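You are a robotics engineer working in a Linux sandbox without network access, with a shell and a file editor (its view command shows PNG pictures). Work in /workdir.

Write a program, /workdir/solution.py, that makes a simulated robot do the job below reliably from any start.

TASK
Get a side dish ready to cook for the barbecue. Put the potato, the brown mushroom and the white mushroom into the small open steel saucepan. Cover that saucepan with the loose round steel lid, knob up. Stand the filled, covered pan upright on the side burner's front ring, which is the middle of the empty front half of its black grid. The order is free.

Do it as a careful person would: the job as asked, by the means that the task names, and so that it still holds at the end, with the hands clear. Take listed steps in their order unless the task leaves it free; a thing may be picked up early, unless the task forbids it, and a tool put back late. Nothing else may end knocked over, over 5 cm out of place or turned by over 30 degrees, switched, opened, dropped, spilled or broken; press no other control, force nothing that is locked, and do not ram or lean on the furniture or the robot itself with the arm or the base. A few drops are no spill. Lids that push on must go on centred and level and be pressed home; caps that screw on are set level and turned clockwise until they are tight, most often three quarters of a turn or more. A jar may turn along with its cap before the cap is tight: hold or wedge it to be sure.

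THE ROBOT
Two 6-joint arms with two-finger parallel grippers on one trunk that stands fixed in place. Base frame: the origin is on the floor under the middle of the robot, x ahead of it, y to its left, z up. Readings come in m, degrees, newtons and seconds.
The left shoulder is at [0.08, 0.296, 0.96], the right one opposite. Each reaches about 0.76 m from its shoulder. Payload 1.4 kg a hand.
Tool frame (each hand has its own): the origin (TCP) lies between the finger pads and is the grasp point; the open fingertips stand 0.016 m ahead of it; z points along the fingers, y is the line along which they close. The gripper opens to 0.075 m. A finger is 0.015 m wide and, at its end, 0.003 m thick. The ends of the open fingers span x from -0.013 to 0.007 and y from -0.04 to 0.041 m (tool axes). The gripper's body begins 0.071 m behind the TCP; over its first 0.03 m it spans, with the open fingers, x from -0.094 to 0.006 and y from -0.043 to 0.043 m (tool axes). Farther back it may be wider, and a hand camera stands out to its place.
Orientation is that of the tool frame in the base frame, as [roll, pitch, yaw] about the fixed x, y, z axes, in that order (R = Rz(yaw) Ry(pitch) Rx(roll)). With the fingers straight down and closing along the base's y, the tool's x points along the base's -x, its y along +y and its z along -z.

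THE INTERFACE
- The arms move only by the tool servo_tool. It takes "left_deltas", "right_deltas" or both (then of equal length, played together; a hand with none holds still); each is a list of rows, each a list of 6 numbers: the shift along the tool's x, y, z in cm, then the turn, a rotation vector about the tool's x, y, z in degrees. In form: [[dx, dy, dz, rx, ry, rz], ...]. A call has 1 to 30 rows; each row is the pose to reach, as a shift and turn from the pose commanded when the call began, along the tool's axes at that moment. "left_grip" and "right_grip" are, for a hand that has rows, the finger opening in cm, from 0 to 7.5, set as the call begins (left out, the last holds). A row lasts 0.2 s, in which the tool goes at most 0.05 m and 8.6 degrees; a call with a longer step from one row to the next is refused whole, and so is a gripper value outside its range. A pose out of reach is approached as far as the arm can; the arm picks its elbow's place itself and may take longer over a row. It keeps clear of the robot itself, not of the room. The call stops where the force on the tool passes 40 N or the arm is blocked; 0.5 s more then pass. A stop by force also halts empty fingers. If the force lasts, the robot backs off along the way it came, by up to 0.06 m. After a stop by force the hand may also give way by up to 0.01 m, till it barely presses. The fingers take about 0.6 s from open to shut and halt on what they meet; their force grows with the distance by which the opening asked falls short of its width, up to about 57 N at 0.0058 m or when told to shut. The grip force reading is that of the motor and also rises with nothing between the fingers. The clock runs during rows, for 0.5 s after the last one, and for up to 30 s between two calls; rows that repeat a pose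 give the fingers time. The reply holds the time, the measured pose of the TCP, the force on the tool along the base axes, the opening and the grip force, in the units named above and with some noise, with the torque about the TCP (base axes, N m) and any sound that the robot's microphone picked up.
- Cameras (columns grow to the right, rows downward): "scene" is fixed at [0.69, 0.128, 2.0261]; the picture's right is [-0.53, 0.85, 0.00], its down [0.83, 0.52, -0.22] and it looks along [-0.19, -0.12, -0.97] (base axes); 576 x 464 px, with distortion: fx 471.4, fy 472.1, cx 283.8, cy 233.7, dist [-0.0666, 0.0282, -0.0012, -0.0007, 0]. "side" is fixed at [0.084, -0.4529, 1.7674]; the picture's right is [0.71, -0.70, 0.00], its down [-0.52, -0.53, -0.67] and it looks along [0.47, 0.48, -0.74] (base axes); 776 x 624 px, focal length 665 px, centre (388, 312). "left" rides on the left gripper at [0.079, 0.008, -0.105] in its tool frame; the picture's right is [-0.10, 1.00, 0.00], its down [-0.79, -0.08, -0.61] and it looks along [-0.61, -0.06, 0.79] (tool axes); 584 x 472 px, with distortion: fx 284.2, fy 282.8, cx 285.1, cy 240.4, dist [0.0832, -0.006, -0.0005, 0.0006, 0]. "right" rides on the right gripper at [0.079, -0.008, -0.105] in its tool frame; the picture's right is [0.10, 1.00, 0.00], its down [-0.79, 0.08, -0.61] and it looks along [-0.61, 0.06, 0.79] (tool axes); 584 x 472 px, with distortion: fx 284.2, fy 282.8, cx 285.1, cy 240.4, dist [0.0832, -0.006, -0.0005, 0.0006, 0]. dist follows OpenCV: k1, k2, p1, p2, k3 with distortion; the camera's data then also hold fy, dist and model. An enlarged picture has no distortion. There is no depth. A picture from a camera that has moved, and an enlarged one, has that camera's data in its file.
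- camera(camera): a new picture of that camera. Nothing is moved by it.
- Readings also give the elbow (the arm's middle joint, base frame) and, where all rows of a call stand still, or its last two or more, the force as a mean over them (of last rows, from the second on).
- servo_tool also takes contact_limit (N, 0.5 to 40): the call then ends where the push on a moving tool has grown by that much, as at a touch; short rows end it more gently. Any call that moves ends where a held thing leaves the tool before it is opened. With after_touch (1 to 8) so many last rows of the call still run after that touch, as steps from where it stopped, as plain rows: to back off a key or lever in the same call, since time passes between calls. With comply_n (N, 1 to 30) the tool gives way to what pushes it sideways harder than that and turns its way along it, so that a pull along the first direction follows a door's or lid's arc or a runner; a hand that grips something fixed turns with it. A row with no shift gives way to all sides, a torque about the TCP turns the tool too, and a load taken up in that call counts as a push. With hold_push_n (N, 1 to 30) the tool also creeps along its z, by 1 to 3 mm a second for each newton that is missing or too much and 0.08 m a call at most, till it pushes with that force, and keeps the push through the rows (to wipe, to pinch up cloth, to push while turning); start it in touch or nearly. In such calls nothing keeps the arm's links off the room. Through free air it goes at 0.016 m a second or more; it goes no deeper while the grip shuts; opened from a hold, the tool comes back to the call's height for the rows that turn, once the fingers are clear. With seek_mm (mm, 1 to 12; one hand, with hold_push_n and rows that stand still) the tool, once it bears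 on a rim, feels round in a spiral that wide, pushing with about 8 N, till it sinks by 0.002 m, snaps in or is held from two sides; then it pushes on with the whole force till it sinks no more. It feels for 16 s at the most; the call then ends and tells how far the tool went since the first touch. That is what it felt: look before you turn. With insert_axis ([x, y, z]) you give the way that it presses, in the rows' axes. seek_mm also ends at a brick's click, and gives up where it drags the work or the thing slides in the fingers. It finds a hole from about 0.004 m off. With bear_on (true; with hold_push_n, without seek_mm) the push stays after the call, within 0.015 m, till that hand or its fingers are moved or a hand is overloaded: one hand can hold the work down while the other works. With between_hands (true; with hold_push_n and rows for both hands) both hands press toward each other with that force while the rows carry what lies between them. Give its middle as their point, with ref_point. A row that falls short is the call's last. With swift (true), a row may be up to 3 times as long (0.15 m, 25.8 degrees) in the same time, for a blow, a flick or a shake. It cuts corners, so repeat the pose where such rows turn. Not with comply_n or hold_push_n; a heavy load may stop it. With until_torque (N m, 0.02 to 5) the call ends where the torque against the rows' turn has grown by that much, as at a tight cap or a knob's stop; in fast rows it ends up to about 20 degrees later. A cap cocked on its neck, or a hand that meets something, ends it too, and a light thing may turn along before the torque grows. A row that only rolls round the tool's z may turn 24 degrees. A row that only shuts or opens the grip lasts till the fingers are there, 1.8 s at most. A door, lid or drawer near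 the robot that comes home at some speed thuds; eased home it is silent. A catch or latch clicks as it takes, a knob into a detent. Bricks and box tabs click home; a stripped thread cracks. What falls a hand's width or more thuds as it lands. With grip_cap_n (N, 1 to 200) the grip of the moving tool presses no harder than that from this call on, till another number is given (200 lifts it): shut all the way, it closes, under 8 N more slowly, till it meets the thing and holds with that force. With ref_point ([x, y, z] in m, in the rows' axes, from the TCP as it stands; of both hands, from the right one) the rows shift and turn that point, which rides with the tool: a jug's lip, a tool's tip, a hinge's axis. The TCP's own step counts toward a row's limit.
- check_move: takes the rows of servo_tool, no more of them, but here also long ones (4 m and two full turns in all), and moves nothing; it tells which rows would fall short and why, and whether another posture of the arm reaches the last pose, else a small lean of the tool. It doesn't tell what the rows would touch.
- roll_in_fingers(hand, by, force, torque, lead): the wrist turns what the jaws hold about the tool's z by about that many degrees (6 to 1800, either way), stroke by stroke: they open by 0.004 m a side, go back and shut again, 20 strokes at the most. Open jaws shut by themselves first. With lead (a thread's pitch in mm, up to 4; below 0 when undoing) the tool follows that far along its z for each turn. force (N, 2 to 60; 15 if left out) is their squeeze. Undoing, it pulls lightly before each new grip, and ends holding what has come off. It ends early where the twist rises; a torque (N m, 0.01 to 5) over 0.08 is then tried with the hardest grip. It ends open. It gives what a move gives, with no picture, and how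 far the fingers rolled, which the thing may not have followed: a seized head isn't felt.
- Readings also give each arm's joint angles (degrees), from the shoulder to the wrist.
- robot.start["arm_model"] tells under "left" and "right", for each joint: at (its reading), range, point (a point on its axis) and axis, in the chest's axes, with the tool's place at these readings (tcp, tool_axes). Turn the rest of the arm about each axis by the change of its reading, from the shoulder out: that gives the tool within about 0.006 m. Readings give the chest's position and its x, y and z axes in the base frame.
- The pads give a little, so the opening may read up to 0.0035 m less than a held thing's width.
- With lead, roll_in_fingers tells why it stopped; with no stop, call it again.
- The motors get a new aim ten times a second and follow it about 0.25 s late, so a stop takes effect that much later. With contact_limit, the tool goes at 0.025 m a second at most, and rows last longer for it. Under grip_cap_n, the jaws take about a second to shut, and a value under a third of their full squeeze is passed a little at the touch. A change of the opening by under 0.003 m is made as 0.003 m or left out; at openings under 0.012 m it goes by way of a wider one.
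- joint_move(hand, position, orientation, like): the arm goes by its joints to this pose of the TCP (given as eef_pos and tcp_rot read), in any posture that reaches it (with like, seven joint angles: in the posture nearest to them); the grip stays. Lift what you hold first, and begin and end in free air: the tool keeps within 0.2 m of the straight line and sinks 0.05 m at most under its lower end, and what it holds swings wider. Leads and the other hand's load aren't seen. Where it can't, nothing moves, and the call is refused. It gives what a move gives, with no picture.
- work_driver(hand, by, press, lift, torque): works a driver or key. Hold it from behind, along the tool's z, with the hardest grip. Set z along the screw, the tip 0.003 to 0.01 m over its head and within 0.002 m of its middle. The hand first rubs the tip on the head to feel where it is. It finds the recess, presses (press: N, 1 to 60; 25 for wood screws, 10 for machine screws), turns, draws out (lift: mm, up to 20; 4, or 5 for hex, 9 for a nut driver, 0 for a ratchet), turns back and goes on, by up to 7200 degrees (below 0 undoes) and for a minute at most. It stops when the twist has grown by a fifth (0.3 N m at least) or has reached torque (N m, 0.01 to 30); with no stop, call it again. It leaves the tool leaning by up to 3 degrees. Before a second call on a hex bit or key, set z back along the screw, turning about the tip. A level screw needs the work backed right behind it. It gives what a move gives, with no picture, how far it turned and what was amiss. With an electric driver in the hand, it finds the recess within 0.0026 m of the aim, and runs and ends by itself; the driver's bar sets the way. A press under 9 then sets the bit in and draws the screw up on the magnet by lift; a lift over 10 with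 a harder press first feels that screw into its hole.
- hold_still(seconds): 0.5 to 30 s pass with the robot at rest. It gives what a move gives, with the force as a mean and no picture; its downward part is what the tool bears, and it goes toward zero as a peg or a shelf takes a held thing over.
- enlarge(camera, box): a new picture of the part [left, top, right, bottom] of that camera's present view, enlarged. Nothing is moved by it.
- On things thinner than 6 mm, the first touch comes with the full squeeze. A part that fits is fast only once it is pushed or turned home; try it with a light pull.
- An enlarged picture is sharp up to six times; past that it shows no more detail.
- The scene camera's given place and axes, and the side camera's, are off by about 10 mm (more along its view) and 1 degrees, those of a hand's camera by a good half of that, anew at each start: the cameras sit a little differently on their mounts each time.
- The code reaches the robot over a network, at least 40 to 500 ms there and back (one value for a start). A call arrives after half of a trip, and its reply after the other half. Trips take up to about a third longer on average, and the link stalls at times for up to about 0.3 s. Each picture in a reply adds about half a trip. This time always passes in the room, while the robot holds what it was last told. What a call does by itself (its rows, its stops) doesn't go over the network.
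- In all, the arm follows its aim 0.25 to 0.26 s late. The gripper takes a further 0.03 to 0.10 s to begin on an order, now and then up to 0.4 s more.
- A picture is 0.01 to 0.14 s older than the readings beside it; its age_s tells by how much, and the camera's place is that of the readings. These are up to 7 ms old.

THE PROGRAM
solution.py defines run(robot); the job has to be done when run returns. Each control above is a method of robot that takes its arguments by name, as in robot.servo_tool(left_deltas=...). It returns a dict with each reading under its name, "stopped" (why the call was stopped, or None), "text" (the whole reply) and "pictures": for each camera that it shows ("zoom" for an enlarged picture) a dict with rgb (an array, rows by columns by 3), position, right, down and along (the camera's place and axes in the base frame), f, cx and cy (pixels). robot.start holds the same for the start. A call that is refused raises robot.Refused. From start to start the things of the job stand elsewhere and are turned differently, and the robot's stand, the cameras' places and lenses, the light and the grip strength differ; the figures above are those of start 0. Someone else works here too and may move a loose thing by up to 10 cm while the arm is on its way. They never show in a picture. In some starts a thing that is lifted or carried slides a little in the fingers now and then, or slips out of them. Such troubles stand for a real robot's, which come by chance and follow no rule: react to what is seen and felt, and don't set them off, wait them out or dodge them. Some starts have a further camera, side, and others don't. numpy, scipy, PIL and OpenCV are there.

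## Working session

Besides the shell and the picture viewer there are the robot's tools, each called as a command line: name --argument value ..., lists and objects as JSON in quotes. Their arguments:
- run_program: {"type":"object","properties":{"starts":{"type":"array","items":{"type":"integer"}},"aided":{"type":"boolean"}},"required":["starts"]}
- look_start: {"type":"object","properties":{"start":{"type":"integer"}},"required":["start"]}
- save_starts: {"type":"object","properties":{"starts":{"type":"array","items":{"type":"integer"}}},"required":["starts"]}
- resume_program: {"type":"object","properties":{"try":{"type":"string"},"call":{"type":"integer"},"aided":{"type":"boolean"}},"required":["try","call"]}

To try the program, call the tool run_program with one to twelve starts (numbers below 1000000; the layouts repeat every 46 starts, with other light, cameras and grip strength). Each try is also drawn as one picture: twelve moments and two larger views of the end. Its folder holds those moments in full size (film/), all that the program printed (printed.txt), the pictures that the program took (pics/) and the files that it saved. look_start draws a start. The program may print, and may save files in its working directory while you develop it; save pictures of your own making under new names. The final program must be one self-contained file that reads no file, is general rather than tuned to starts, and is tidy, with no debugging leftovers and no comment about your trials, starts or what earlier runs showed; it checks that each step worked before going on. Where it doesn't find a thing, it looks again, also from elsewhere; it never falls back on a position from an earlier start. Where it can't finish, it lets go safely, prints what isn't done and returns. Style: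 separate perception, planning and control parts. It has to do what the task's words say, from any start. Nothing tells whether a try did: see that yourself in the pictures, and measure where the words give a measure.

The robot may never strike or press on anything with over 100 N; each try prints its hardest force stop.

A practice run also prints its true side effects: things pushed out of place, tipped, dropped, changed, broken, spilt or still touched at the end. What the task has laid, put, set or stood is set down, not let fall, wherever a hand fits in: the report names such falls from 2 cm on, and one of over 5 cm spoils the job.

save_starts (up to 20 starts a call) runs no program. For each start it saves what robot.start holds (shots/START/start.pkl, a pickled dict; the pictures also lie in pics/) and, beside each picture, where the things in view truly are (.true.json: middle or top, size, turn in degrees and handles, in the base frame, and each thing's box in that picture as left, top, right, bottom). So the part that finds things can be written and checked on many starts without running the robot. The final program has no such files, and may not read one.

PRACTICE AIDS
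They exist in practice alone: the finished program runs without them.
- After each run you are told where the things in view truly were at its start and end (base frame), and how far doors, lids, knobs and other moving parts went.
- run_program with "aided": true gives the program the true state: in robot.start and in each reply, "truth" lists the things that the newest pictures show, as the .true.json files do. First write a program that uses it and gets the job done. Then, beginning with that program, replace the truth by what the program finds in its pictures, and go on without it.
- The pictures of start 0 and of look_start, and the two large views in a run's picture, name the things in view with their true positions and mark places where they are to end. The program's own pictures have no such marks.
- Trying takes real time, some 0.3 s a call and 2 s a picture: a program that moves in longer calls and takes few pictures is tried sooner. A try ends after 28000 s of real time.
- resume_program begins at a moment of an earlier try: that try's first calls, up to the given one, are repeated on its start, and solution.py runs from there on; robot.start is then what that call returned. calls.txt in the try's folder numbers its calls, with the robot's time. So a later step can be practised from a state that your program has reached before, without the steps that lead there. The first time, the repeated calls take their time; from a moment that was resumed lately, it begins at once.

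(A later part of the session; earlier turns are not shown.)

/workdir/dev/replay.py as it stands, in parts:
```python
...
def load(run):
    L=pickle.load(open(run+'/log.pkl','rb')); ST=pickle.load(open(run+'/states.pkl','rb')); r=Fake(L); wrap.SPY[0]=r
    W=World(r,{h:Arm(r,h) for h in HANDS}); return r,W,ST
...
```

View /workdir/runs/057_start58/film.png

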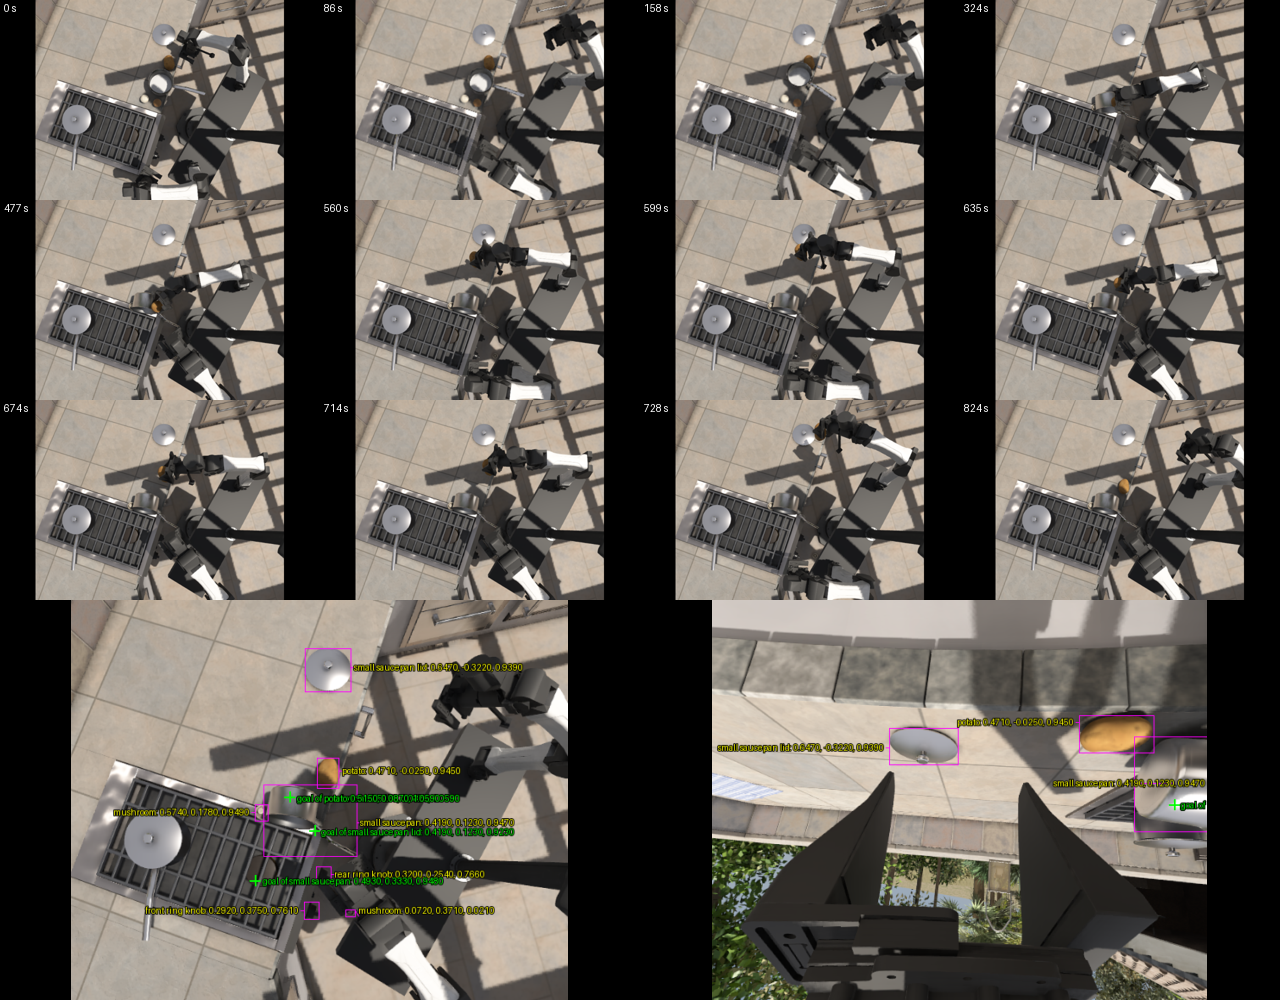

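```bash
cd /workdir && cat src/c_vision.py && ls runs/057_start58/pics | head -12
```

```text
# ----------------------------------------------------------------------------------------------
# Perception: pictures and outline fitting
# ----------------------------------------------------------------------------------------------

class Picture:
    """A camera picture with two channels that light hardly changes: log brightness and brownness."""
    DIRECTIONS = 24

    def __init__(self, rgb, pose, focal, centre, distortion=None):
        self.rgb, self.pose, self.focal, self.centre, self.distortion = rgb, pose, focal, centre, distortion
        self.size = np.array(rgb.shape[1::-1])
        smooth = cv2.GaussianBlur(rgb.astype(np.float32), (0, 0), 0.8) + 12
        self.channels = np.dstack([np.log(smooth.mean(axis=2)), np.log(smooth[..., 0] / smooth[..., 2])])
        blurred = cv2.GaussianBlur(self.channels, (0, 0), 1.5)
        self.slopes = [cv2.Sobel(blurred, -1, *axis)[::2, ::2] / 2 for axis in ((1, 0), (0, 1))]
        self.usual_tint = np.median(self.channels[::4, ::4], axis=(0, 1))
        self.hidden = np.zeros(rgb.shape[:2], np.uint8)
        self.edge_maps = {}

    @classmethod
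    def from_reply(cls, data):
        pose = shift(*data["position"])
        pose[:3, :3] = Rotation.from_matrix(np.array([data[k] for k in ("right", "down", "along")]).T).as_matrix()
        return cls(np.asarray(data["rgb"]), pose, np.array([data["f"], data.get("fy") or data["f"]]),
                   np.array([data["cx"], data["cy"]]) - 0.5, data.get("dist"))

    def from_above(self, low, high, pitch):
        """The part of the counter between two corners, as this camera would see it if it looked straight down."""
        x, y = np.meshgrid(np.arange(low[0], high[0], pitch), np.arange(high[1], low[1], -pitch))
        source = self.project(np.dstack([x, y, np.full(x.shape, COUNTER)]))
        eye = self.pose[:3, 3]
        view = Picture(self.sample(self.rgb, source), shift(*eye) @ turn("x", np.pi),
                       np.full(2, (eye[2] - COUNTER) / pitch), np.array([eye[0] - low[0], high[1] - eye[1]]) / pitch)
        view.hidden[~self.shows(source)] = 1
        return view

    def pixels(self, seen):
        """Pixels of points that are given in the camera's frame."""
        flat = np.clip(seen[..., :2] / np.maximum(seen[..., 2:], 1e-3), -2, 2)
        if self.distortion is not None:
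            k1, k2, p1, p2, k3 = self.distortion
            x, y = flat[..., 0], flat[..., 1]
            r2 = x * x + y * y
            gain = 1 + r2 * (k1 + r2 * (k2 + r2 * k3))
            flat = np.stack([x * gain + 2 * p1 * x * y + p2 * (r2 + 2 * x * x),
                             y * gain + p1 * (r2 + 2 * y * y) + 2 * p2 * x * y], axis=-1)
        return flat * self.focal + self.centre

    def project(self, points):
        return self.pixels((points - self.pose[:3, 3]) @ self.pose[:3, :3])

    def sample(self, image, pixels):
        pixels = pixels.astype(np.float32)
        return cv2.remap(image, pixels[..., 0], pixels[..., 1], cv2.INTER_LINEAR, borderMode=cv2.BORDER_REPLICATE)

    def shows(self, pixels):
        inside = np.all((pixels > 3) & (pixels < self.size - 4), axis=-1)
        x, y = np.moveaxis(np.clip(pixels, 0, self.size - 1).astype(int), -1, 0)
        return inside & (self.hidden[y, x] == 0)

    def hide(self, points, margin):
        """Leaves out what lies behind a convex body, or within a margin (m) round it."""
        depth = ((points - self.pose[:3, 3]) @ self.pose[:3, 2]).mean()
        if depth > 2 * margin:
            hull = cv2.convexHull(np.round(self.project(points)).astype(np.int32))
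            cv2.fillConvexPoly(self.hidden, hull, 1)
            cv2.polylines(self.hidden, [np.vstack([hull, hull])], True, 1, int(2 * margin * self.focal[0] / depth) + 1)

    def nearest_edges(self, pixels, normals, cues, reach):
        """For each outline point the offset along its normal to the likeliest edge, and a trust in it."""
        offsets = np.arange(-reach - 1, reach + 1.01, 0.5)
        line = pixels[:, None] + normals[:, None] * offsets[:, None]
        tangents = normals[:, None, ::-1] * [1, -1]
        profiles = np.array([self.sample(self.channels, line + k * tangents) for k in (-2, -1, 0, 1, 2)])
        profile = profiles.mean(axis=0)
        strength = edge_strength(profile[:, 4:] - profile[:, :-4], cues[:, None])
        sideways = 0.5 * (profiles[4] - profiles[0])
        sideways = edge_strength((sideways[:, 3:-1] + sideways[:, 1:-3]) / 2, ANY_EDGE)
        strength *= 1 / (1 + (sideways / (0.3 * strength + 0.005)) ** 4)
        offsets, rows = offsets[2:-2], np.arange(len(pixels))
        peaks = (strength[:, 1:-1] >= strength[:, 2:]) & (strength[:, 1:-1] >= strength[:, :-2])
        merit = peaks * np.sqrt(np.minimum(strength[:, 1:-1], 0.7)) * np.exp(-0.7 * (offsets[1:-1] / reach) ** 2)
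        best = np.argmax(merit, axis=1) + 1
        before, peak, after = (strength[rows, best + k] for k in (-1, 0, 1))
        fraction = np.clip((after - before) / (2 * (2 * peak - before - after) + 1e-6), -0.5, 0.5)
        trust = np.clip((peak - 0.025) / 0.08, 0, 1) * (merit.max(axis=1) > 0)
        return offsets[best] + 0.5 * fraction, trust

    def edge_map(self, cue, direction):
        """At every second pixel, how clearly an edge of that kind faces that way, from 0 to 1."""
        if (cue, direction) not in self.edge_maps:
            angle = 2 * np.pi * direction / self.DIRECTIONS
            (gx, gy), nx, ny = self.slopes, float(np.cos(angle)), float(np.sin(angle))
            across, along = edge_strength(gx * nx + gy * ny, cue), norm(gx * ny - gy * nx)
            clear = np.maximum(across - along, 0) / (across + along + 0.06)
            self.edge_maps[cue, direction] = clear * (self.hidden[::2, ::2] == 0)
        return self.edge_maps[cue, direction]

    def likely_offsets(self, pixels, normals, cues, low, high, count):
        """The few shifts of a whole outline, between two limits, that put most of it onto edges, and their merit."""
        first, size = np.floor(np.asarray(low) / 2).astype(int), (np.subtract(high, low) / 2).astype(int) + 1
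        directions = np.round(np.arctan2(normals[:, 1], normals[:, 0]) / (2 * np.pi) * self.DIRECTIONS)
        score = np.zeros(size[::-1], np.float32)
        for (x, y), cue, direction in zip(np.round(pixels / 2).astype(int) + first, cues, directions):
            edges = self.edge_map(int(cue), int(direction) % self.DIRECTIONS)
            part = edges[max(y, 0):max(y + size[1], 0), max(x, 0):max(x + size[0], 0)]
            score[max(-y, 0):max(-y, 0) + part.shape[0], max(-x, 0):max(-x, 0) + part.shape[1]] += part
        rows, columns = np.nonzero((score >= cv2.dilate(score, np.ones((5, 5)))) & (score > 0.3 * score.max()))
        best = np.argsort(-score[rows, columns])[:count]
        return 2 * (np.column_stack([columns, rows])[best] + first), score[rows, columns][best] / len(pixels)

    def outline(self, thing, rows=None):
        """Pixels, normals and kinds of edge of a thing's outline, or of other rows in its frame."""
        rows = thing.local_outline(thing.to_local(self.pose[:3, 3])) if rows is None else rows
        pixels = self.project(carry(thing.pose, rows[:, :3]))
        return pixels, self.project(carry(thing.pose, rows[:, :3] + MM * rows[:, 3:6])) - pixels, rows[:, 6]

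    def tint(self, points):
        """How much brighter and browner than most of the picture it is at some points."""
        inside = self.sample(self.channels, self.project(points)[None])[0]
        return np.median(inside, axis=0) - self.usual_tint


def edge_strength(step, cues):
    """How well a step in both channels, from inside to outside, suits each kind of edge."""
    brighter, browner = step[..., 0], step[..., 1]
    either = np.hypot(brighter, 1.5 * browner)
    kinds = [either, -1.5 * browner, brighter, -brighter, np.where(brighter < 0, either, 0.2 * either)]
    return np.maximum(np.choose(np.asarray(cues, int), kinds), 0)


class OutlineFit:
    """Gauss-Newton fit of parameters with a Gaussian prior, so that outlines fall on a picture's edges.

    placing(parameters) gives each thing's pose in the camera's frame; screens only hide parts of them.
    """

    def __init__(self, picture, things, placing, covariance, screens=()):
        self.picture, self.things, self.placing = picture, things, placing
        self.mean, self.covariance, self.precision = np.zeros(len(covariance)), covariance, np.linalg.inv(covariance)
        self.screens = [screen.at(inverse(picture.pose) @ screen.pose) for screen in screens]

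    def outlines(self, parameters):
        """Each thing's outline in its own frame, without the parts that other things cover."""
        placed = [thing.at(pose) for thing, pose in zip(self.things, self.placing(parameters))]
        outlines = []
        for thing in placed:
            rows = thing.local_outline(thing.to_local(np.zeros(3)))
            points = carry(thing.pose, rows[:, :3])
            sight = points[:, None] - unit(points)[:, None] * np.arange(0.004, 0.2, 0.004)[:, None]
            free = points[:, 2] > 0.04
            for other in placed + self.screens:
                if other is not thing and not isinstance(other, Burner):
                    free &= clearance(sight, [other]) > 1.5 * MM
            outlines.append(rows[free])
        return outlines

    def pixels(self, parameters, outlines):
        poses = self.placing(parameters)
        return self.picture.pixels(np.vstack([carry(pose, rows[:, :3]) for pose, rows in zip(poses, outlines)]))

    def linearise(self, parameters):
        """Pixels, their normals, edge kinds, owners and the pixels' derivative by the parameters.

        A normal is one pixel long, or as long as the shapes' own error where that appears larger.
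        """
        outlines, poses = self.outlines(parameters), self.placing(parameters)
        pixels = self.pixels(parameters, outlines)
        normals = unit(np.vstack([rows[:, 3:6] @ pose[:2, :3].T for pose, rows in zip(poses, outlines)]))
        angles = [thing.roughness / carry(pose, rows[:, :3])[:, 2] for thing, pose, rows in zip(self.things, poses, outlines)]
        normals *= np.clip(self.picture.focal[0] * np.concatenate(angles), 1, 3)[:, None]
        owners = np.repeat(np.arange(len(outlines)), [len(rows) for rows in outlines])
        slopes = np.stack([(self.pixels(parameters + step, outlines) - pixels) / 1e-5
                           for step in 1e-5 * np.eye(len(parameters))], axis=-1)
        return pixels, normals, np.vstack(outlines)[:, 6], owners, slopes

    def refine(self, parameters, reaches):
        """Returns a score, the fitted parameters, their covariance and each thing's share on edges."""
        for reach in reaches:
            pixels, normals, cues, owners, slopes = self.linearise(parameters)
            if len(pixels) == 0:
                return Fit(0.0, self.mean, self.covariance, np.zeros(len(self.things)), np.zeros(len(self.things)))
            offsets, trust = self.picture.nearest_edges(pixels, normals, cues, reach)
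            shown = self.picture.shows(pixels)
            rows, step = np.einsum("nk,nkp->np", normals / norm(normals)[:, None] ** 2, slopes), np.zeros(len(parameters))
            tolerance = 0.4 + reach / 6
            for softness in (3, 2, 1, 1):
                weights = shown * trust / (1 + ((offsets - rows @ step) / (softness * tolerance)) ** 2)
                weights /= (2.5 * tolerance) ** 2
                precision = self.precision + rows.T * weights @ rows
                pull = rows.T @ (weights * offsets) + self.precision @ (self.mean - parameters)
                step = np.linalg.solve(precision, pull)
            parameters = parameters + step
        agreed = shown * trust * np.exp(-0.5 * ((offsets - rows @ step) / 1.2) ** 2)
        seen = np.bincount(owners, shown, len(self.things))
        surprise = (parameters - self.mean) @ self.precision @ (parameters - self.mean)
        return Fit(agreed.sum() - surprise, parameters, np.linalg.inv(precision), seen,
                   np.bincount(owners, agreed, len(self.things)) / np.maximum(seen, 8))

    def search(self, tries=4, start=None):
        """The best fit from a start (the prior's mean) and from the likeliest shifts of its outlines."""
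        starts = [self.mean if start is None else start]
        pixels, normals, cues, _, slopes = self.linearise(starts[0])
        shown = self.picture.shows(pixels)
        if shown.sum() >= 8:
            drift = slopes[shown].mean(axis=0)
            spread = drift @ self.covariance @ drift.T
            reach = int(np.clip(3.5 * np.sqrt(spread.diagonal().max()), 6, 120))
            gain = self.covariance @ drift.T @ np.linalg.inv(spread + 0.01 * np.eye(2))
            offsets, _ = self.picture.likely_offsets(pixels[shown], normals[shown], cues[shown],
                                                     [-reach] * 2, [reach] * 2, tries)
            starts += [starts[0] + gain @ offset for offset in offsets]
        rough = max((self.refine(start, (10, 8, 6, 4)) for start in starts), key=lambda fit: fit.score)
        return self.refine(rough.parameters, (4, 3, 3))


class Fit:
    def __init__(self, score, parameters, covariance, seen, support):
        self.score, self.parameters, self.covariance = score, parameters, covariance
        self.seen, self.support = seen, support


class Fingers(Thing):
    """The two fingers, as a thing whose outline the hand's own camera can fit."""
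    roughness = 0.0

    def __init__(self, opening):
        super().__init__("fingers")
        self.opening = opening

    def local_outline(self, eye):
        return Gripper.finger_outline(self.opening, eye)


def likely_places(view, thing, allowed, count):
    """The places on the counter at which a thing's outline best suits a view from above.

    The lower the camera, the smaller are the tiles over which one outline holds.
    """
    height = view.pose[2, 3] - COUNTER
    pitch, nearer = np.array([1, -1]) * height / view.focal, 1 - (thing.rest_height + thing.outline_height) / height
    tiles = 1 if height > 0.6 else 10
    reach, found = view.size / (2 * tiles * nearer), []
    for tile, yaw in itertools.product(np.ndindex(tiles, tiles), thing.headings):
        middle = view.pose[:2, 3] + (view.size * (np.array(tile) + 0.5) / tiles - view.centre) * pitch
        pixels, normals, cues = view.outline(thing.resting(*middle, yaw))
        if tiles == 1 or view.shows(pixels).mean() > 0.5:
            offsets, merits = view.likely_offsets(pixels, normals, cues, -reach, reach, 40)
            found += [(merit, middle + offset * pitch * nearer, yaw) for offset, merit in zip(offsets, merits)]
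    places = []
    for _, spot, yaw in sorted(found, key=lambda entry: -entry[0]):
        place = thing.resting(*spot, yaw)
        if all(norm(place.position - other.position) > 0.02 for other in places) and allowed(place):
            places.append(place)
            if len(places) == count:
                break
    return places


def on_floor(picture, thing, floor):
    """The thing, moved along the picture's line of sight till it rests on a floor."""
    sight = thing.position + thing.outline_height * UP - picture.pose[:3, 3]
    point = thing.position + sight * (floor + thing.rest_height - thing.position[2]) / sight[2]
    return thing.resting(*point[:2], heading(thing.pose), floor)


def along_handle(view, pan):
    """How clear the best bright strip is that leaves a pan, and the pan turned so that it is its handle."""
    line, yaws = line_points(Pan.HANDLE, 6 * MM)[3:-1], np.arange(0, 360, 1.5) * DEG
    strip = (line[:, None] + np.arange(-24, 25, 2)[:, None] * [0, MM, 0]).reshape(-1, 3)
    poses = shift(*pan.position) @ turn("z", yaws)
    light = view.sample(view.channels[..., 0], view.project(carry(poses, strip))).reshape(len(yaws), len(line), -1)
    light = (light[:, :-2] + light[:, 1:-1] + light[:, 2:]) / 3
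    ridges = (light[..., 5:-7] + light[..., 6:-6] + light[..., 7:-5]) / 3 - np.maximum(light[..., :-12], light[..., 12:])
    merits = np.clip(ridges, -0.1, 0.25).mean(axis=1)
    merits = merits[:, 3:-3].max(axis=1) + 0.2 * merits[:, 6]
    return merits.max(), pan.at(poses[np.argmax(merits)])


def fit_place(picture, thing, screens=()):
    """The share of a thing's outline that lies on edges at best, and the thing at that place."""
    eye = inverse(picture.pose)
    fitter = OutlineFit(picture, [thing], lambda change: [eye @ nudged(thing.pose, change)],
                        np.diag(spread(15, 12, 0.5, 8) ** 2), screens)
    fit = fitter.refine(np.zeros(6), (4, 3, 3))
    fitted = thing.at(nudged(thing.pose, fit.parameters))
    return fit.support[0], on_floor(picture, fitted, thing.position[2] - thing.rest_height)


def at_front_end(view, burner):
    """The grid, slid by whole bars so that its long bars begin at its front."""
    pitch, eye = burner.CROSS_BARS[1] - burner.CROSS_BARS[0], burner.to_local(view.pose[:3, 3])
    merits = []
    for start in burner.CROSS_BARS[0] + pitch * np.arange(-5, 5):
        rows = burner.long_bar_edges(start + burner.BAR, start + pitch - burner.BAR, eye, 4)
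        merits.append(view.likely_offsets(*view.outline(burner, rows), [0, 0], [0, 0], 1)[1].sum())
    step = np.argmax(np.convolve(merits, [1, 1, -1, -1], "valid")) - 3
    return burner.at(burner.pose @ shift(step * pitch, 0, 0))
000_left.json
000_left.png
000_right.json
000_right.png
000_scene.json
000_scene.png
000_side.json
000_side.png
004_left.json
004_left.png
009_right.json
009_right.png
```

```bash
cd /workdir && sed -n '/^class Thing/,$p' src/b_shapes.py | head -330
```

```text
class Thing:
    """A rigid thing. Subclasses give, in its own frame, local_outline, local_distance and a hull."""
    rest_height = outline_height = 0.0
    stays_level, soft_width = False, None
    weight_point = np.zeros(3)
    headings = (0.0,)
    unrest, creep, roughness = spread(4, 1, 1, 3), spread(1, 1, 1.5, 1.5), 1.0 * MM

    def __init__(self, name, pose=None):
        self.name, self.pose = name, pose

    def at(self, pose):
        other = copy.copy(self)
        other.pose = pose
        return other

    def resting(self, x, y, yaw=0.0, floor=COUNTER):
        return self.at(shift(x, y, floor + self.rest_height) @ turn("z", yaw))

    @property
    def position(self):
        return self.pose[:3, 3]

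    @property
    def spot(self):
        """The point at which to look."""
        return self.position

    @property
    def extent(self):
        return norm(self.hull).max()

    def to_local(self, points):
        return (points - self.position) @ self.pose[:3, :3]

    def distance(self, points):
        return self.local_distance(self.to_local(points))

    def tumbled(self):
        """The shape to expect once the thing may have rolled."""
        return self

    def shows_in(self, picture):
        """Whether a picture has the thing's colour at its place."""
        return True

    def overlaps(self, other):
        return norm((self.position - other.position)[:2]) < 0.8 * (self.footprint + other.footprint)


class Vegetable(Thing):
    """A rounded body about its middle; a squareness over 2 makes it boxier than an ellipsoid."""
    unrest, creep = spread(8, 4, 10, 12), Thing.creep * [1, 0.25, 1, 1, 1, 1]

    def __init__(self, name, brown):
        super().__init__(name)
        self.brown = brown
        self.surface = self.surface_points(2500)
        self.hull = np.vstack([self.surface_points(70), ring_points(0.008, -self.rest_height, 4)])
        self.width, self.footprint = 2 * self.radii[1], self.radii[1]

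    def shows_in(self, picture):
        brightness, brownness = picture.tint(carry(self.pose, self.hull / 2))
        return brownness > 0.25 if self.brown else abs(brownness) < 0.25 and brightness > -0.15

    def overlaps(self, other):
        inside = isinstance(other, Pan) and norm((self.position - other.position)[:2]) < Pan.BORE - 0.018
        return super().overlaps(other) and not inside

    def grip_points(self, along):
        return (2 * along[:, None] - 1) * [self.radii[0] - self.radii[1], 0, 0]

    def grip_cost(self, tools):
        """Fingers that close on a slant make a round body roll in them."""
        return (tools[:, 2, 1] / 0.45) ** 2 + (tools[:, 0, 3] / 0.025) ** 2

    def gauge(self, scaled):
        length, girth = np.abs(scaled[..., 0]), norm(scaled[..., 1:])
        return (length ** self.squareness + girth ** self.squareness) ** (1 / self.squareness) + 1e-9

    def surface_points(self, count):
        rays = sphere_points(count)
        return rays / self.gauge(rays)[:, None] * self.radii

    def local_outline(self, eye):
        return convex_edge(self.surface, eye, 48, BROWN_INSIDE if self.brown else ANY_EDGE)

    def local_distance(self, points):
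        scaled = points / self.radii
        gauge, girth = self.gauge(scaled), norm(scaled[..., 1:]) + 1e-9
        lengthwise = (np.abs(scaled[..., 0]) / gauge) ** (self.squareness - 1) / self.radii[0]
        crosswise = (girth / gauge) ** (self.squareness - 1) * norm(scaled[..., 1:] / self.radii[1:]) / girth
        return (gauge - 1) / (np.hypot(lengthwise, crosswise) + 1e-9)


class Potato(Vegetable):
    radii, squareness, rest_height = np.array([45, 31.5, 26.5]) * MM, 2.6, 26.5 * MM
    weight, squeeze = 1.6, 20.0
    headings = np.arange(0, 180, 15) * DEG


class Mushroom(Vegetable):
    """The cap; the short stem under it only raises it."""
    radii, squareness, rest_height = np.array([24.7, 24.7, 18]) * MM, 2.0, 26 * MM
    weight, soft_width = 0.3, 2 * radii[1]

    def tumbled(self):
        return TumbledMushroom(self.name, self.brown).at(self.pose)


class TumbledMushroom(Mushroom):
    """A mushroom that lies in any way is roughly a ball."""
    radii, rest_height, roughness = np.full(3, 22.5 * MM), 22.5 * MM, 2.2 * MM


class Lid(Thing):
    """The lid: its origin is under its middle, level with the low lip on which it stands."""
    RIM, LIP, DOME, KNOB, KNOB_HEIGHT, KNOB_THICKNESS = np.array([74, 3.5, 17, 14.2, 34.5, 9]) * MM
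    hull = np.vstack([ring_points(RIM, 0, 36), ring_points(RIM / 2, 0, 8), [[0, 0, 0], [0, 0, 0.039]]])
    knob_surface = np.vstack([ring_points(r * MM, h * MM, 40) for r, h in ((14.2, 31), (14.2, 37), (12, 39), (7, 25))])
    dome_surface = np.vstack([ring_points(r * MM, (17 - 10.5 * (r / 74) ** 2) * MM, 120) for r in range(74, 0, -9)])
    width, footprint, stays_level, squeeze, weight = 2 * KNOB, RIM, True, 200.0, 1.8

    def grip_points(self, along):
        return np.tile(self.KNOB_HEIGHT * UP, (len(along), 1))

    def grip_cost(self, tools):
        return (tools[:, 2, 1] / 0.25) ** 2

    def overlaps(self, other):
        return super().overlaps(other) and self.position[2] < other.position[2] + Pan.HEIGHT / 2

    def local_outline(self, eye):
        knob = convex_edge(self.knob_surface, eye, 20, ANY_EDGE)
        knob = knob[knob[:, 2] > 0.028]
        near = ring_edge(self.RIM, self.LIP, eye, 28, SHADOW_OUTSIDE, half_arc=1.3)
        far = convex_edge(self.dome_surface, eye, 64, ANY_EDGE)
        far = far[(far[:, :2] @ unit(eye[:2]) < 0.02) | (far[:, 2] > 2.2 * self.LIP)]
        return np.vstack([near, far, knob])

    def local_distance(self, points):
        radius, height = norm(points[..., :2]), points[..., 2]
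        top = self.DOME - (self.DOME - 2 * self.LIP) * np.minimum(radius / self.RIM, 1) ** 2
        knob = box_distance(radius - self.KNOB, np.abs(height - self.KNOB_HEIGHT) - self.KNOB_THICKNESS / 2)
        return np.minimum(box_distance(radius - self.RIM, np.maximum(height - top, -height)), knob)


class Pan(Thing):
    """The saucepan: its origin is under the middle of its base and its handle runs along x.

    Once the lid is on it, the two count as one thing; the weight is that of the filled and covered pan.
    """
    RIM, WALL, BORE, HEIGHT, FLOOR = np.array([72, 69, 67, 86, 3]) * MM
    HANDLE = np.array([[69, 0, 68], [146, 0, 108], [258, 0, 128]]) * MM
    HANDLE_WIDTH, HANDLE_THICKNESS = 17 * MM, 8 * MM
    hull = np.vstack([ring_points(WALL, 0, 20), ring_points(RIM, HEIGHT, 20), line_points(HANDLE, 0.02)])
    width, stays_level, squeeze = HANDLE_WIDTH, True, 200.0
    weight, weight_point, creep = 9.6, np.array([10, 0, 50]) * MM, Thing.creep * [1, 1, 1, 1, 2, 1]
    headings, outline_height, footprint = np.arange(0, 360, 4.5) * DEG, HEIGHT, RIM
    lid = None

    def grip_points(self, along):
        return resampled(self.HANDLE, 0.5 + 0.4 * along)

    def grip_cost(self, tools):
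        """The handle should lie deep in the fingers, which close from above and below it; else the pan swivels."""
        lengthwise = unit(self.HANDLE[1] - self.HANDLE[0])
        askew = np.sum(np.square(tools[:, :3, 1] @ np.array([lengthwise, [0, 1, 0]]).T / [0.1, 0.05]), axis=1)
        shallow = np.maximum(5 * MM - tools[:, 1, 3] * np.sign(tools[:, 1, 2]), 0)
        return askew + (shallow / (4 * MM)) ** 2 + ((tools[:, 0, 3] - 0.105) / 0.03) ** 2

    def top_outline(self, eye):
        if self.lid is None and eye[2] < self.HEIGHT + 0.05 * norm(eye[:2]):
            return ring_edge(self.WALL, self.HEIGHT, eye, 24, half_arc=1.1)
        if self.lid is None:
            return np.vstack([ring_edge(self.BORE, self.HEIGHT - MM, eye, 20, half_arc=1.0),
                              ring_edge(self.RIM, self.HEIGHT - MM, eye, 44, facing=np.pi, half_arc=np.pi - 1.0)])
        rows = self.lid.local_outline(self.lid.to_local(eye))
        return np.column_stack([carry(self.lid.pose, rows[:, :3]), rows[:, 3:6] @ self.lid.pose[:3, :3].T, rows[:, 6]])

    def local_outline(self, eye):
        root, bend, end = self.HANDLE
        section = 0.45 * self.HANDLE_WIDTH, 0.5 * self.HANDLE_THICKNESS
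        rows = [self.top_outline(eye), tube_edge(0.8 * root + 0.2 * bend, bend, *section, eye, 8),
                tube_edge(bend, end, *section, eye, 10), line_edge(end - [0, 0.007, 0], end + [0, 0.007, 0], end, eye, 4)]
        if norm(eye[:2]) > 0.6 * abs(eye[2]) + self.RIM:
            flank = np.arccos(self.WALL / norm(eye[:2]))
            rows.append(ring_edge(self.WALL - 3 * MM, 1.5 * MM, eye, 16, SHADOW_OUTSIDE, half_arc=0.7 * flank))
            for ray in spokes(2, -2 * flank, 2 * flank) @ turn("z", np.arctan2(eye[1], eye[0]))[:3, :3].T:
                rows.append(line_edge(self.WALL * ray + 0.012 * UP, self.WALL * ray + 0.075 * UP, ray, eye, 8))
        return np.vstack(rows)

    def overlaps(self, other):
        return other.overlaps(self)

    def holds(self, thing):
        return norm(self.to_local(thing.position)[:2]) < self.BORE

    def is_closed_by(self, lid):
        offset = lid.position - self.position - self.HEIGHT * UP
        return norm(offset[:2]) < 6.5 * MM and abs(offset[2]) < 15 * MM

    def local_distance(self, points):
        parts = [self.body_distance(norm(points[..., :2]), points[..., 2])]
        parts += [segment_distance(points, *self.HANDLE[k:k + 2]) - self.HANDLE_WIDTH / 2 for k in (0, 1)]
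        return np.minimum.reduce(parts + ([self.lid.distance(points)] if self.lid else []))

    def body_distance(self, radius, height):
        return box_distance(radius - self.RIM, height - self.HEIGHT)


class HollowPan(Pan):
    """The pan for a hand that goes into it; its wall counts as so thick that no part of the hand passes through."""

    def body_distance(self, radius, height):
        wall = box_distance(np.maximum(self.BORE - radius, radius - self.RIM - 0.014), height - self.HEIGHT)
        return np.minimum(wall, box_distance(radius - self.WALL, height - self.FLOOR))


class Burner(Thing):
    """The side burner in its counter: the origin is the middle of the grid's top and x runs to its back."""
    rest_height = 28 * MM
    CROSS_BARS = np.linspace(-0.28, 0.28, 13)
    LONG_BARS = np.array([-0.15, -0.075, 0.075, 0.15])
    BAR = 8 * MM
    FRONT_RING = np.array([-0.172, -0.008, 0.0])
    COUNTER_EDGE = -0.31
    extent = np.inf
    headings = np.arange(-60, 90, 2.5) * DEG

    @property
    def ring(self):
        return carry(self.pose, self.FRONT_RING[None])[0]

    spot = ring

    def from_edges(self, points):
        """How far points lie inside the free counter."""
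        x, y, _ = np.moveaxis(self.to_local(points), -1, 0)
        return np.minimum(x - self.COUNTER_EDGE, -0.195 - y)

    def floor_under(self, point):
        x, y, _ = self.to_local(point)
        return COUNTER + self.rest_height * (abs(x) < 0.286 and abs(y) < 0.156)

    def is_work_area(self, point):
        """Whether a point is over the free counter or the front half of the grid."""
        x, y, _ = self.to_local(point)
        return x > self.COUNTER_EDGE - 0.015 and (y < -0.2 or x < 0 and y < 0.3)

    def long_bar_edges(self, start, end, eye, count):
        return np.vstack([line_edge([start, y + side * self.BAR / 2, 0], [end, y + side * self.BAR / 2, 0],
                                    [0, side, 0], eye, count, BRIGHT_INSIDE)
                          for y in self.LONG_BARS for side in (-1, 1)])

    def local_outline(self, eye):
        """Both flanks of the bars of the grid's front half."""
        rows = [line_edge([x + side * self.BAR / 2, -0.15, 0], [x + side * self.BAR / 2, 0.15, 0], [side, 0, 0],
                          eye, 8, BRIGHT_INSIDE) for x in self.CROSS_BARS[:7] for side in (-1, 1)]
        return np.vstack(rows + [self.long_bar_edges(self.CROSS_BARS[0], 0, eye, 6)])

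    def local_distance(self, points):
        """To the grid, its steel frame, the counter, the control panel, the rear half and the grill."""
        x, y, z = np.moveaxis(points, -1, 0)
        return np.minimum.reduce([box_distance(-0.286 - x, np.abs(y) - 0.156, z),
                                  box_distance(-0.32 - x, np.abs(y) - 0.195, z + 0.02),
                                  box_distance(self.COUNTER_EDGE - x, z + self.rest_height),
                                  box_distance(-0.42 - x, np.abs(y) - 0.2, z + 0.085),
                                  box_distance(0.04 - x, -0.1 - y, z - 0.17),
                                  np.maximum(0.53 * (x + 0.35) - 0.85 * (y - 0.32), -0.5 - x)])


def clearance(points, obstacles, radii=0.0):
    """The smallest gap between each set of balls and the obstacles."""
    gaps = np.full(points.shape[:-1], 0.06)
    for thing in obstacles:
        near = norm(points - thing.position) < thing.extent + 0.06
        gaps[near] = np.minimum(gaps[near], thing.distance(points[near]))
    return (gaps - radii).min(axis=-1)


def make_things():
    things = [Burner("side burner"), Pan("saucepan"), Lid("lid"), Potato("potato", brown=True),
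              Mushroom("brown mushroom", brown=True), Mushroom("white mushroom", brown=False)]
    return {thing.name: thing for thing in things}


class Gripper:
    """The hand in its tool frame. A finger's y is counted outward from its inner face."""
    WIDE = 0.075
    FRONT_RIDGE = np.array([[6.5, 3, 16], [6.5, 7.9, -11], [6.5, 23.5, -48], [6.5, 23.5, -62]]) * MM
    BACK_RIDGE = np.array([[-2.5, 0, 16], [-18, 0.4, 0], [-37, 1.8, -20], [-55, 3.7, -35], [-73, 0, -45],
                           [-92, 0, -50], [-92, 0, -66]]) * MM
    CAMERA = np.array([86, 0, -114]) * MM

    @classmethod
    @functools.lru_cache()
    def finger_points(cls, opening):
        """Points along the edges of both fingers."""
        thickness = np.interp(-cls.BACK_RIDGE[:, 2], -cls.FRONT_RIDGE[:, 2], cls.FRONT_RIDGE[:, 1])
        outer_back = cls.BACK_RIDGE * [1, 0, 1] + thickness[:, None] * [0, 1, 0]
        pad = np.array([[6.5, 0, 16], [6.5, 0, 2], [6.5, 0, -12], [6.5, 0, -30], [-3, 0, 16], [-3, 0, 4],
                        [-3, 0, -8], [-11, 0, 7], [-17, 0, -2], [-15, 0, -16], [-28, 0, -12]]) * MM
        finger = np.vstack([line_points(cls.FRONT_RIDGE, 9 * MM), line_points(outer_back[:6], 16 * MM), pad])
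        finger[:, 1] += opening / 2
        return np.vstack([finger, finger * [1, -1, 1]])

    @classmethod
    @functools.lru_cache()
    def body_balls(cls):
        """Centres and radii of balls that outline the gripper's body, its camera and the wrist."""
        frame = np.array([[0, -39, -64], [0, 39, -64], [-86, 39, -64], [-86, -39, -64], [0, -39, -64]]) * MM
        parts = [(line_points(frame, 18 * MM), 9 * MM), (line_points(frame[:2] - 0.02 * UP, 20 * MM), 9 * MM),
                 (line_points([[0, 0, -0.116], cls.CAMERA], 15 * MM), 12 * MM), (cls.CAMERA[None], 22 * MM),
                 (line_points([[-0.044, 0, -0.11], [-0.044, 0, -0.19]], 30 * MM), 33 * MM)]
        return np.vstack([p for p, _ in parts]), np.concatenate([np.full(len(p), r) for p, r in parts])

    @classmethod
    def finger_outline(cls, opening, eye):
        rows = []
        for side in (-1, 1):
            front, back = ((ridge + [0, opening / 2, 0]) * [1, side, 1] for ridge in (cls.FRONT_RIDGE, cls.BACK_RIDGE))
            rows += [line_edge(front[k], front[k + 1], [0, side, 0], eye, 10, DARK_INSIDE) for k in (0, 1)]
            rows += [line_edge(back[k], back[k + 1], [0, -side, 0], eye, 5, DARK_INSIDE) for k in (0, 1, 2)]
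            rows.append(line_edge(front[0], front[0] - [0, side * 2 * MM, 0], UP, eye, 3, DARK_INSIDE))
        return np.vstack(rows)

    @classmethod
    def convex_parts(cls, opening):
        finger = np.vstack([cls.FRONT_RIDGE, cls.BACK_RIDGE, cls.FRONT_RIDGE * [1, 0, 1],
```

```bash
cd /workdir && ls runs/057_start58/pics | sed -n 9,24p; ls runs/057_start58/look_0[01]*; python3 - <<'E'
import cv2,pickle,numpy as np
L=pickle.load(open('runs/057_start58/log.pkl','rb'))
for i in (8,13,14):
    print(i,L[i][0],L[i][1],list(L[i][2]['pictures']))
a=L[8][2]['pictures']['scene']['rgb'][...,::-1]; b=L[13][2]['pictures']['scene']['rgb'][...,::-1]
c=lambda im:cv2.resize(im[110:290,200:440],None,fx=3,fy=3,interpolation=cv2.INTER_CUBIC)
cv2.imwrite('/tmp/v.png',np.hstack([c(a),c(b)]))
E
```

```text
004_left.json
004_left.png
009_right.json
009_right.png
010_scene.json
010_scene.png
017_scene.json
017_scene.png
018_zoom.json
018_zoom.png
019_left.json
019_left.png
020_right.json
020_right.png
026_left.json
026_left.png
runs/057_start58/look_008.jpg
runs/057_start58/look_013.jpg
runs/057_start58/look_013a.jpg
runs/057_start58/look_013b.jpg
runs/057_start58/look_013c.jpg
runs/057_start58/look_013d.jpg
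runs/057_start58/look_014.jpg
runs/057_start58/look_014a.jpg
runs/057_start58/look_014b.jpg
runs/057_start58/look_014c.jpg
runs/057_start58/look_015.jpg
runs/057_start58/look_015a.jpg
runs/057_start58/look_015b.jpg
8 camera {'camera': 'scene'} ['scene']
13 camera {'camera': 'scene'} ['scene']
14 enlarge {'camera': 'scene', 'box': [215, 183, 344, 312]} ['zoom']
```

View /tmp/v.png

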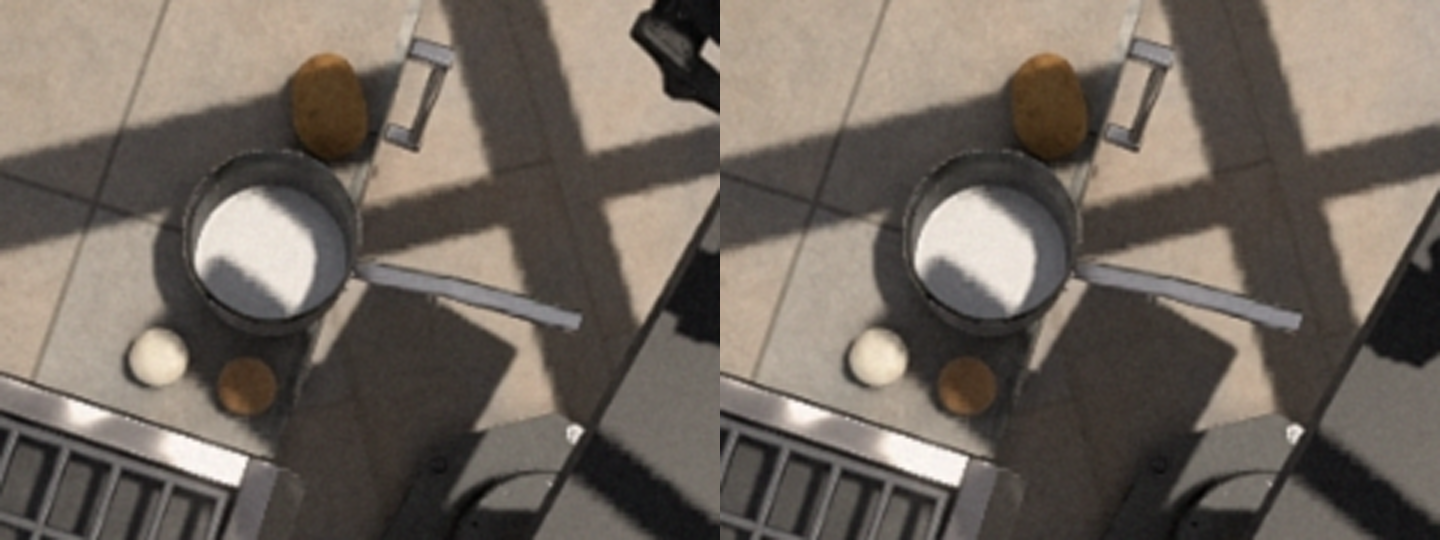

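```bash
cd /workdir && awk '$1>=225 && $1<=268' runs/057_start67/dbg.txt | grep -v -E "replan|way |cand" | cut -c1-170; echo ======; awk '$1>=208 && $1<=252' runs/057_start70/dbg.txt | grep -v -E "replan|way |cand" | cut -c1-170
```

```text
226   look s G82/160(0,0,0) S82/40(0,0,0) L81/86(0,0,0) 
227   look s G63/7(0,0,0) S59/17(0,0,0) L86/85(0,0,0) 
227 SURVEY est  pan 565,44,921 y-169 | L -2,0,87 | P 16,9,29 | B -4,-39,48 | W -29,5,51 | ring -8,365,26
227 SURVEY true pan 570,41,920 y-169 | M -18,-38,24 top64 t46 | M -41,1,37 top64 t9 | P 11,13,30 top57 t0 | L -3,-1,106 top125 t0 | ring -7,362,28
227 PLAN l S OnRing 1
227   row -64,83,64 -4,-6 [ 0.18 -0.14  0.12  5.24  0.03  0.  ]
228   fingers (0.039,) -> 0.0387
230   look l S46/102(0,0,0) WEAK S
230   look l S67/108(9,-10,-4) 
231   look s G58/6(0,0,0) S80/103(-9,5,-2) 
233   settle -2,-1,-2,0,0,-1 -> -1,1,0,0,0,0
234   look l S64/54(3,2,3) 
235   look s S81/103(0,0,-1) 
237   settle 3,-1,2,0,0,0 -> 1,0,0,0,0,0
238   look l S61/57(1,0,1) 
240   settle 1,0,-2,0,1,0 -> 0,0,1,0,0,0
241   look l S60/53(1,2,0) 
241   settle 1,1,1,0,0,0 -> 1,1,1,0,0,0
242   fingers (0, 200.0) -> 0.0147
243   look l S58/44(-3,1,-2) 
245   look s G62/94(0,0,0) S24/92(0,0,0) WEAK S
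245   look s G61/86(0,0,0) 
245   look s S33/99(0,0,0) WEAK S
245   look s S30/97(0,0,0) WEAK S
246 SOUND heard thud
249   settle 4,0,-19,0,3,-1 -> 2,-1,-8,0,1,0
250   look s G63/86(0,0,0) S26/91(0,0,0) WEAK S
250   look s G63/85(0,0,0) 
250   look s S36/95(0,0,0) WEAK S
250   look s S39/96(-32,-31,1) 
253 Trouble: the left hand has met something.
253 RECOVER
256   look s G75/93(0,0,0) S27/103(0,0,0) WEAK S
256   look s G75/92(0,0,0) 
256   look s S35/109(0,0,0) WEAK S
256   look s S32/105(0,0,0) WEAK S
256 SURVEY est  pan 536,408,996 y-48 | L -4,-1,87 | P -18,9,29 | B 33,17,50 | W 8,-28,52 | ring 21,1,-49
256 SURVEY true pan 507,409,932 y-31 | M 56,-5,77 top116 t77 | M 26,-26,58 top97 t106 | P -12,20,65 top117 t33 | L -760,-59,-913 top-893 t0 | ring 56,-6,16
258   look s G64/71(0,0,0) S37/93(0,0,0) WEAK S
258   look s G65/68(0,0,0) 
258   look s S37/98(0,0,0) WEAK S
258   look s S39/94(-1,-7,0) 
262   settle 2,2,-9,-1,0,-1 -> 2,-1,-8,0,0,0
263   look s G59/63(0,0,0) S26/101(0,0,0) WEAK S
263   look s G59/63(0,0,0) 
263   look s S34/97(0,0,0) WEAK S
263   look s S31/102(0,0,0) WEAK S
267 Trouble: the left hand has met something.
267 RECOVER
======
209   look s G91/160(0,0,0) S81/40(0,0,0) L84/86(-1,-1,0) 
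210   look s S62/24(0,-1,0) L91/86(0,0,0) 
210 SURVEY est  pan 571,-100,920 y-166 | L -1,2,87 | P 19,10,29 | B -33,-11,49 | W 10,-31,53 | ring -3,362,27
210 SURVEY true pan 567,-100,920 y-167 | M 13,-37,26 top61 t153 | M -33,-25,28 top67 t129 | P 13,16,30 top57 t0 | L -1,3,106 top125 t0 | ring -4,362,28
210 PLAN l S OnRing 1
210   row -62,83,64 -4,-6 [ 0.08 -0.07  0.05 -1.35  0.02  0.  ]
211   fingers (0.039,) -> 0.0387
213   look l S57/92(7,0,-7) 
214   look s S86/110(-2,0,0) 
216   settle -2,-2,-5,0,0,0 -> -1,0,-1,0,0,0
217   look l S68/63(0,0,1) 
218   look s S85/110(0,0,0) 
221   settle 2,0,0,0,1,0 -> 0,0,1,0,0,0
222   look l S67/58(0,0,1) 
223   settle 0,-1,-1,0,0,0 -> 0,-1,-1,0,0,0
224   look l S58/51(1,-2,1) 
225   settle 0,-2,0,0,0,0 -> 0,-1,0,0,0,0
226   fingers (0, 200.0) -> 0.0148
227   look l S62/44(-1,-5,1) 
229   look s G84/88(0,0,0) S39/97(0,0,0) WEAK S
229   look s G76/90(0,0,0) 
229   look s S49/97(0,0,0) WEAK S
229   look s S47/97(-32,-13,-1) 
233   settle 6,-3,-24,1,3,-2 -> 1,-2,-9,0,1,-1
234   look s G85/84(0,0,0) S43/98(0,0,0) WEAK S
234   look s G83/86(0,0,0) 
234   look s S44/98(0,0,0) WEAK S
234   look s S44/98(1,2,4) 
237 Trouble: the left hand has met something.
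237 RECOVER
240   look s G82/80(0,0,0) S50/107(0,0,0) WEAK S
240   look s G81/81(0,0,0) 
240   look s S57/106(0,0,0) WEAK S
240   look s S50/107(-2,0,0) 
240 SURVEY est  pan 540,272,995 y-59 | L -4,-2,87 | P -16,15,29 | B 19,-29,49 | W 26,18,53 | ring 27,-9,-47
240 SURVEY true pan 533,288,950 y-57 | M 33,9,62 top95 t124 | M 22,-36,52 top89 t136 | P -16,16,50 top92 t19 | L 9,-76,17 top37 t0 | ring 30,-26,-2
242   look s G86/72(0,0,0) S51/102(0,0,0) WEAK S
242   look s G86/72(0,0,0) 
242   look s S55/105(0,0,0) WEAK S
242   look s S55/103(-2,0,0) 
246   settle 8,-4,-18,-1,1,-2 -> 2,-2,-9,-1,0,0
247   look s G84/75(0,0,0) S54/102(0,0,0) WEAK S
247   look s G86/74(0,0,0) 
247   look s S58/107(0,0,0) WEAK S
247   look s S54/102(1,0,0) 
250 Trouble: the left hand has met something.
250 RECOVER
```

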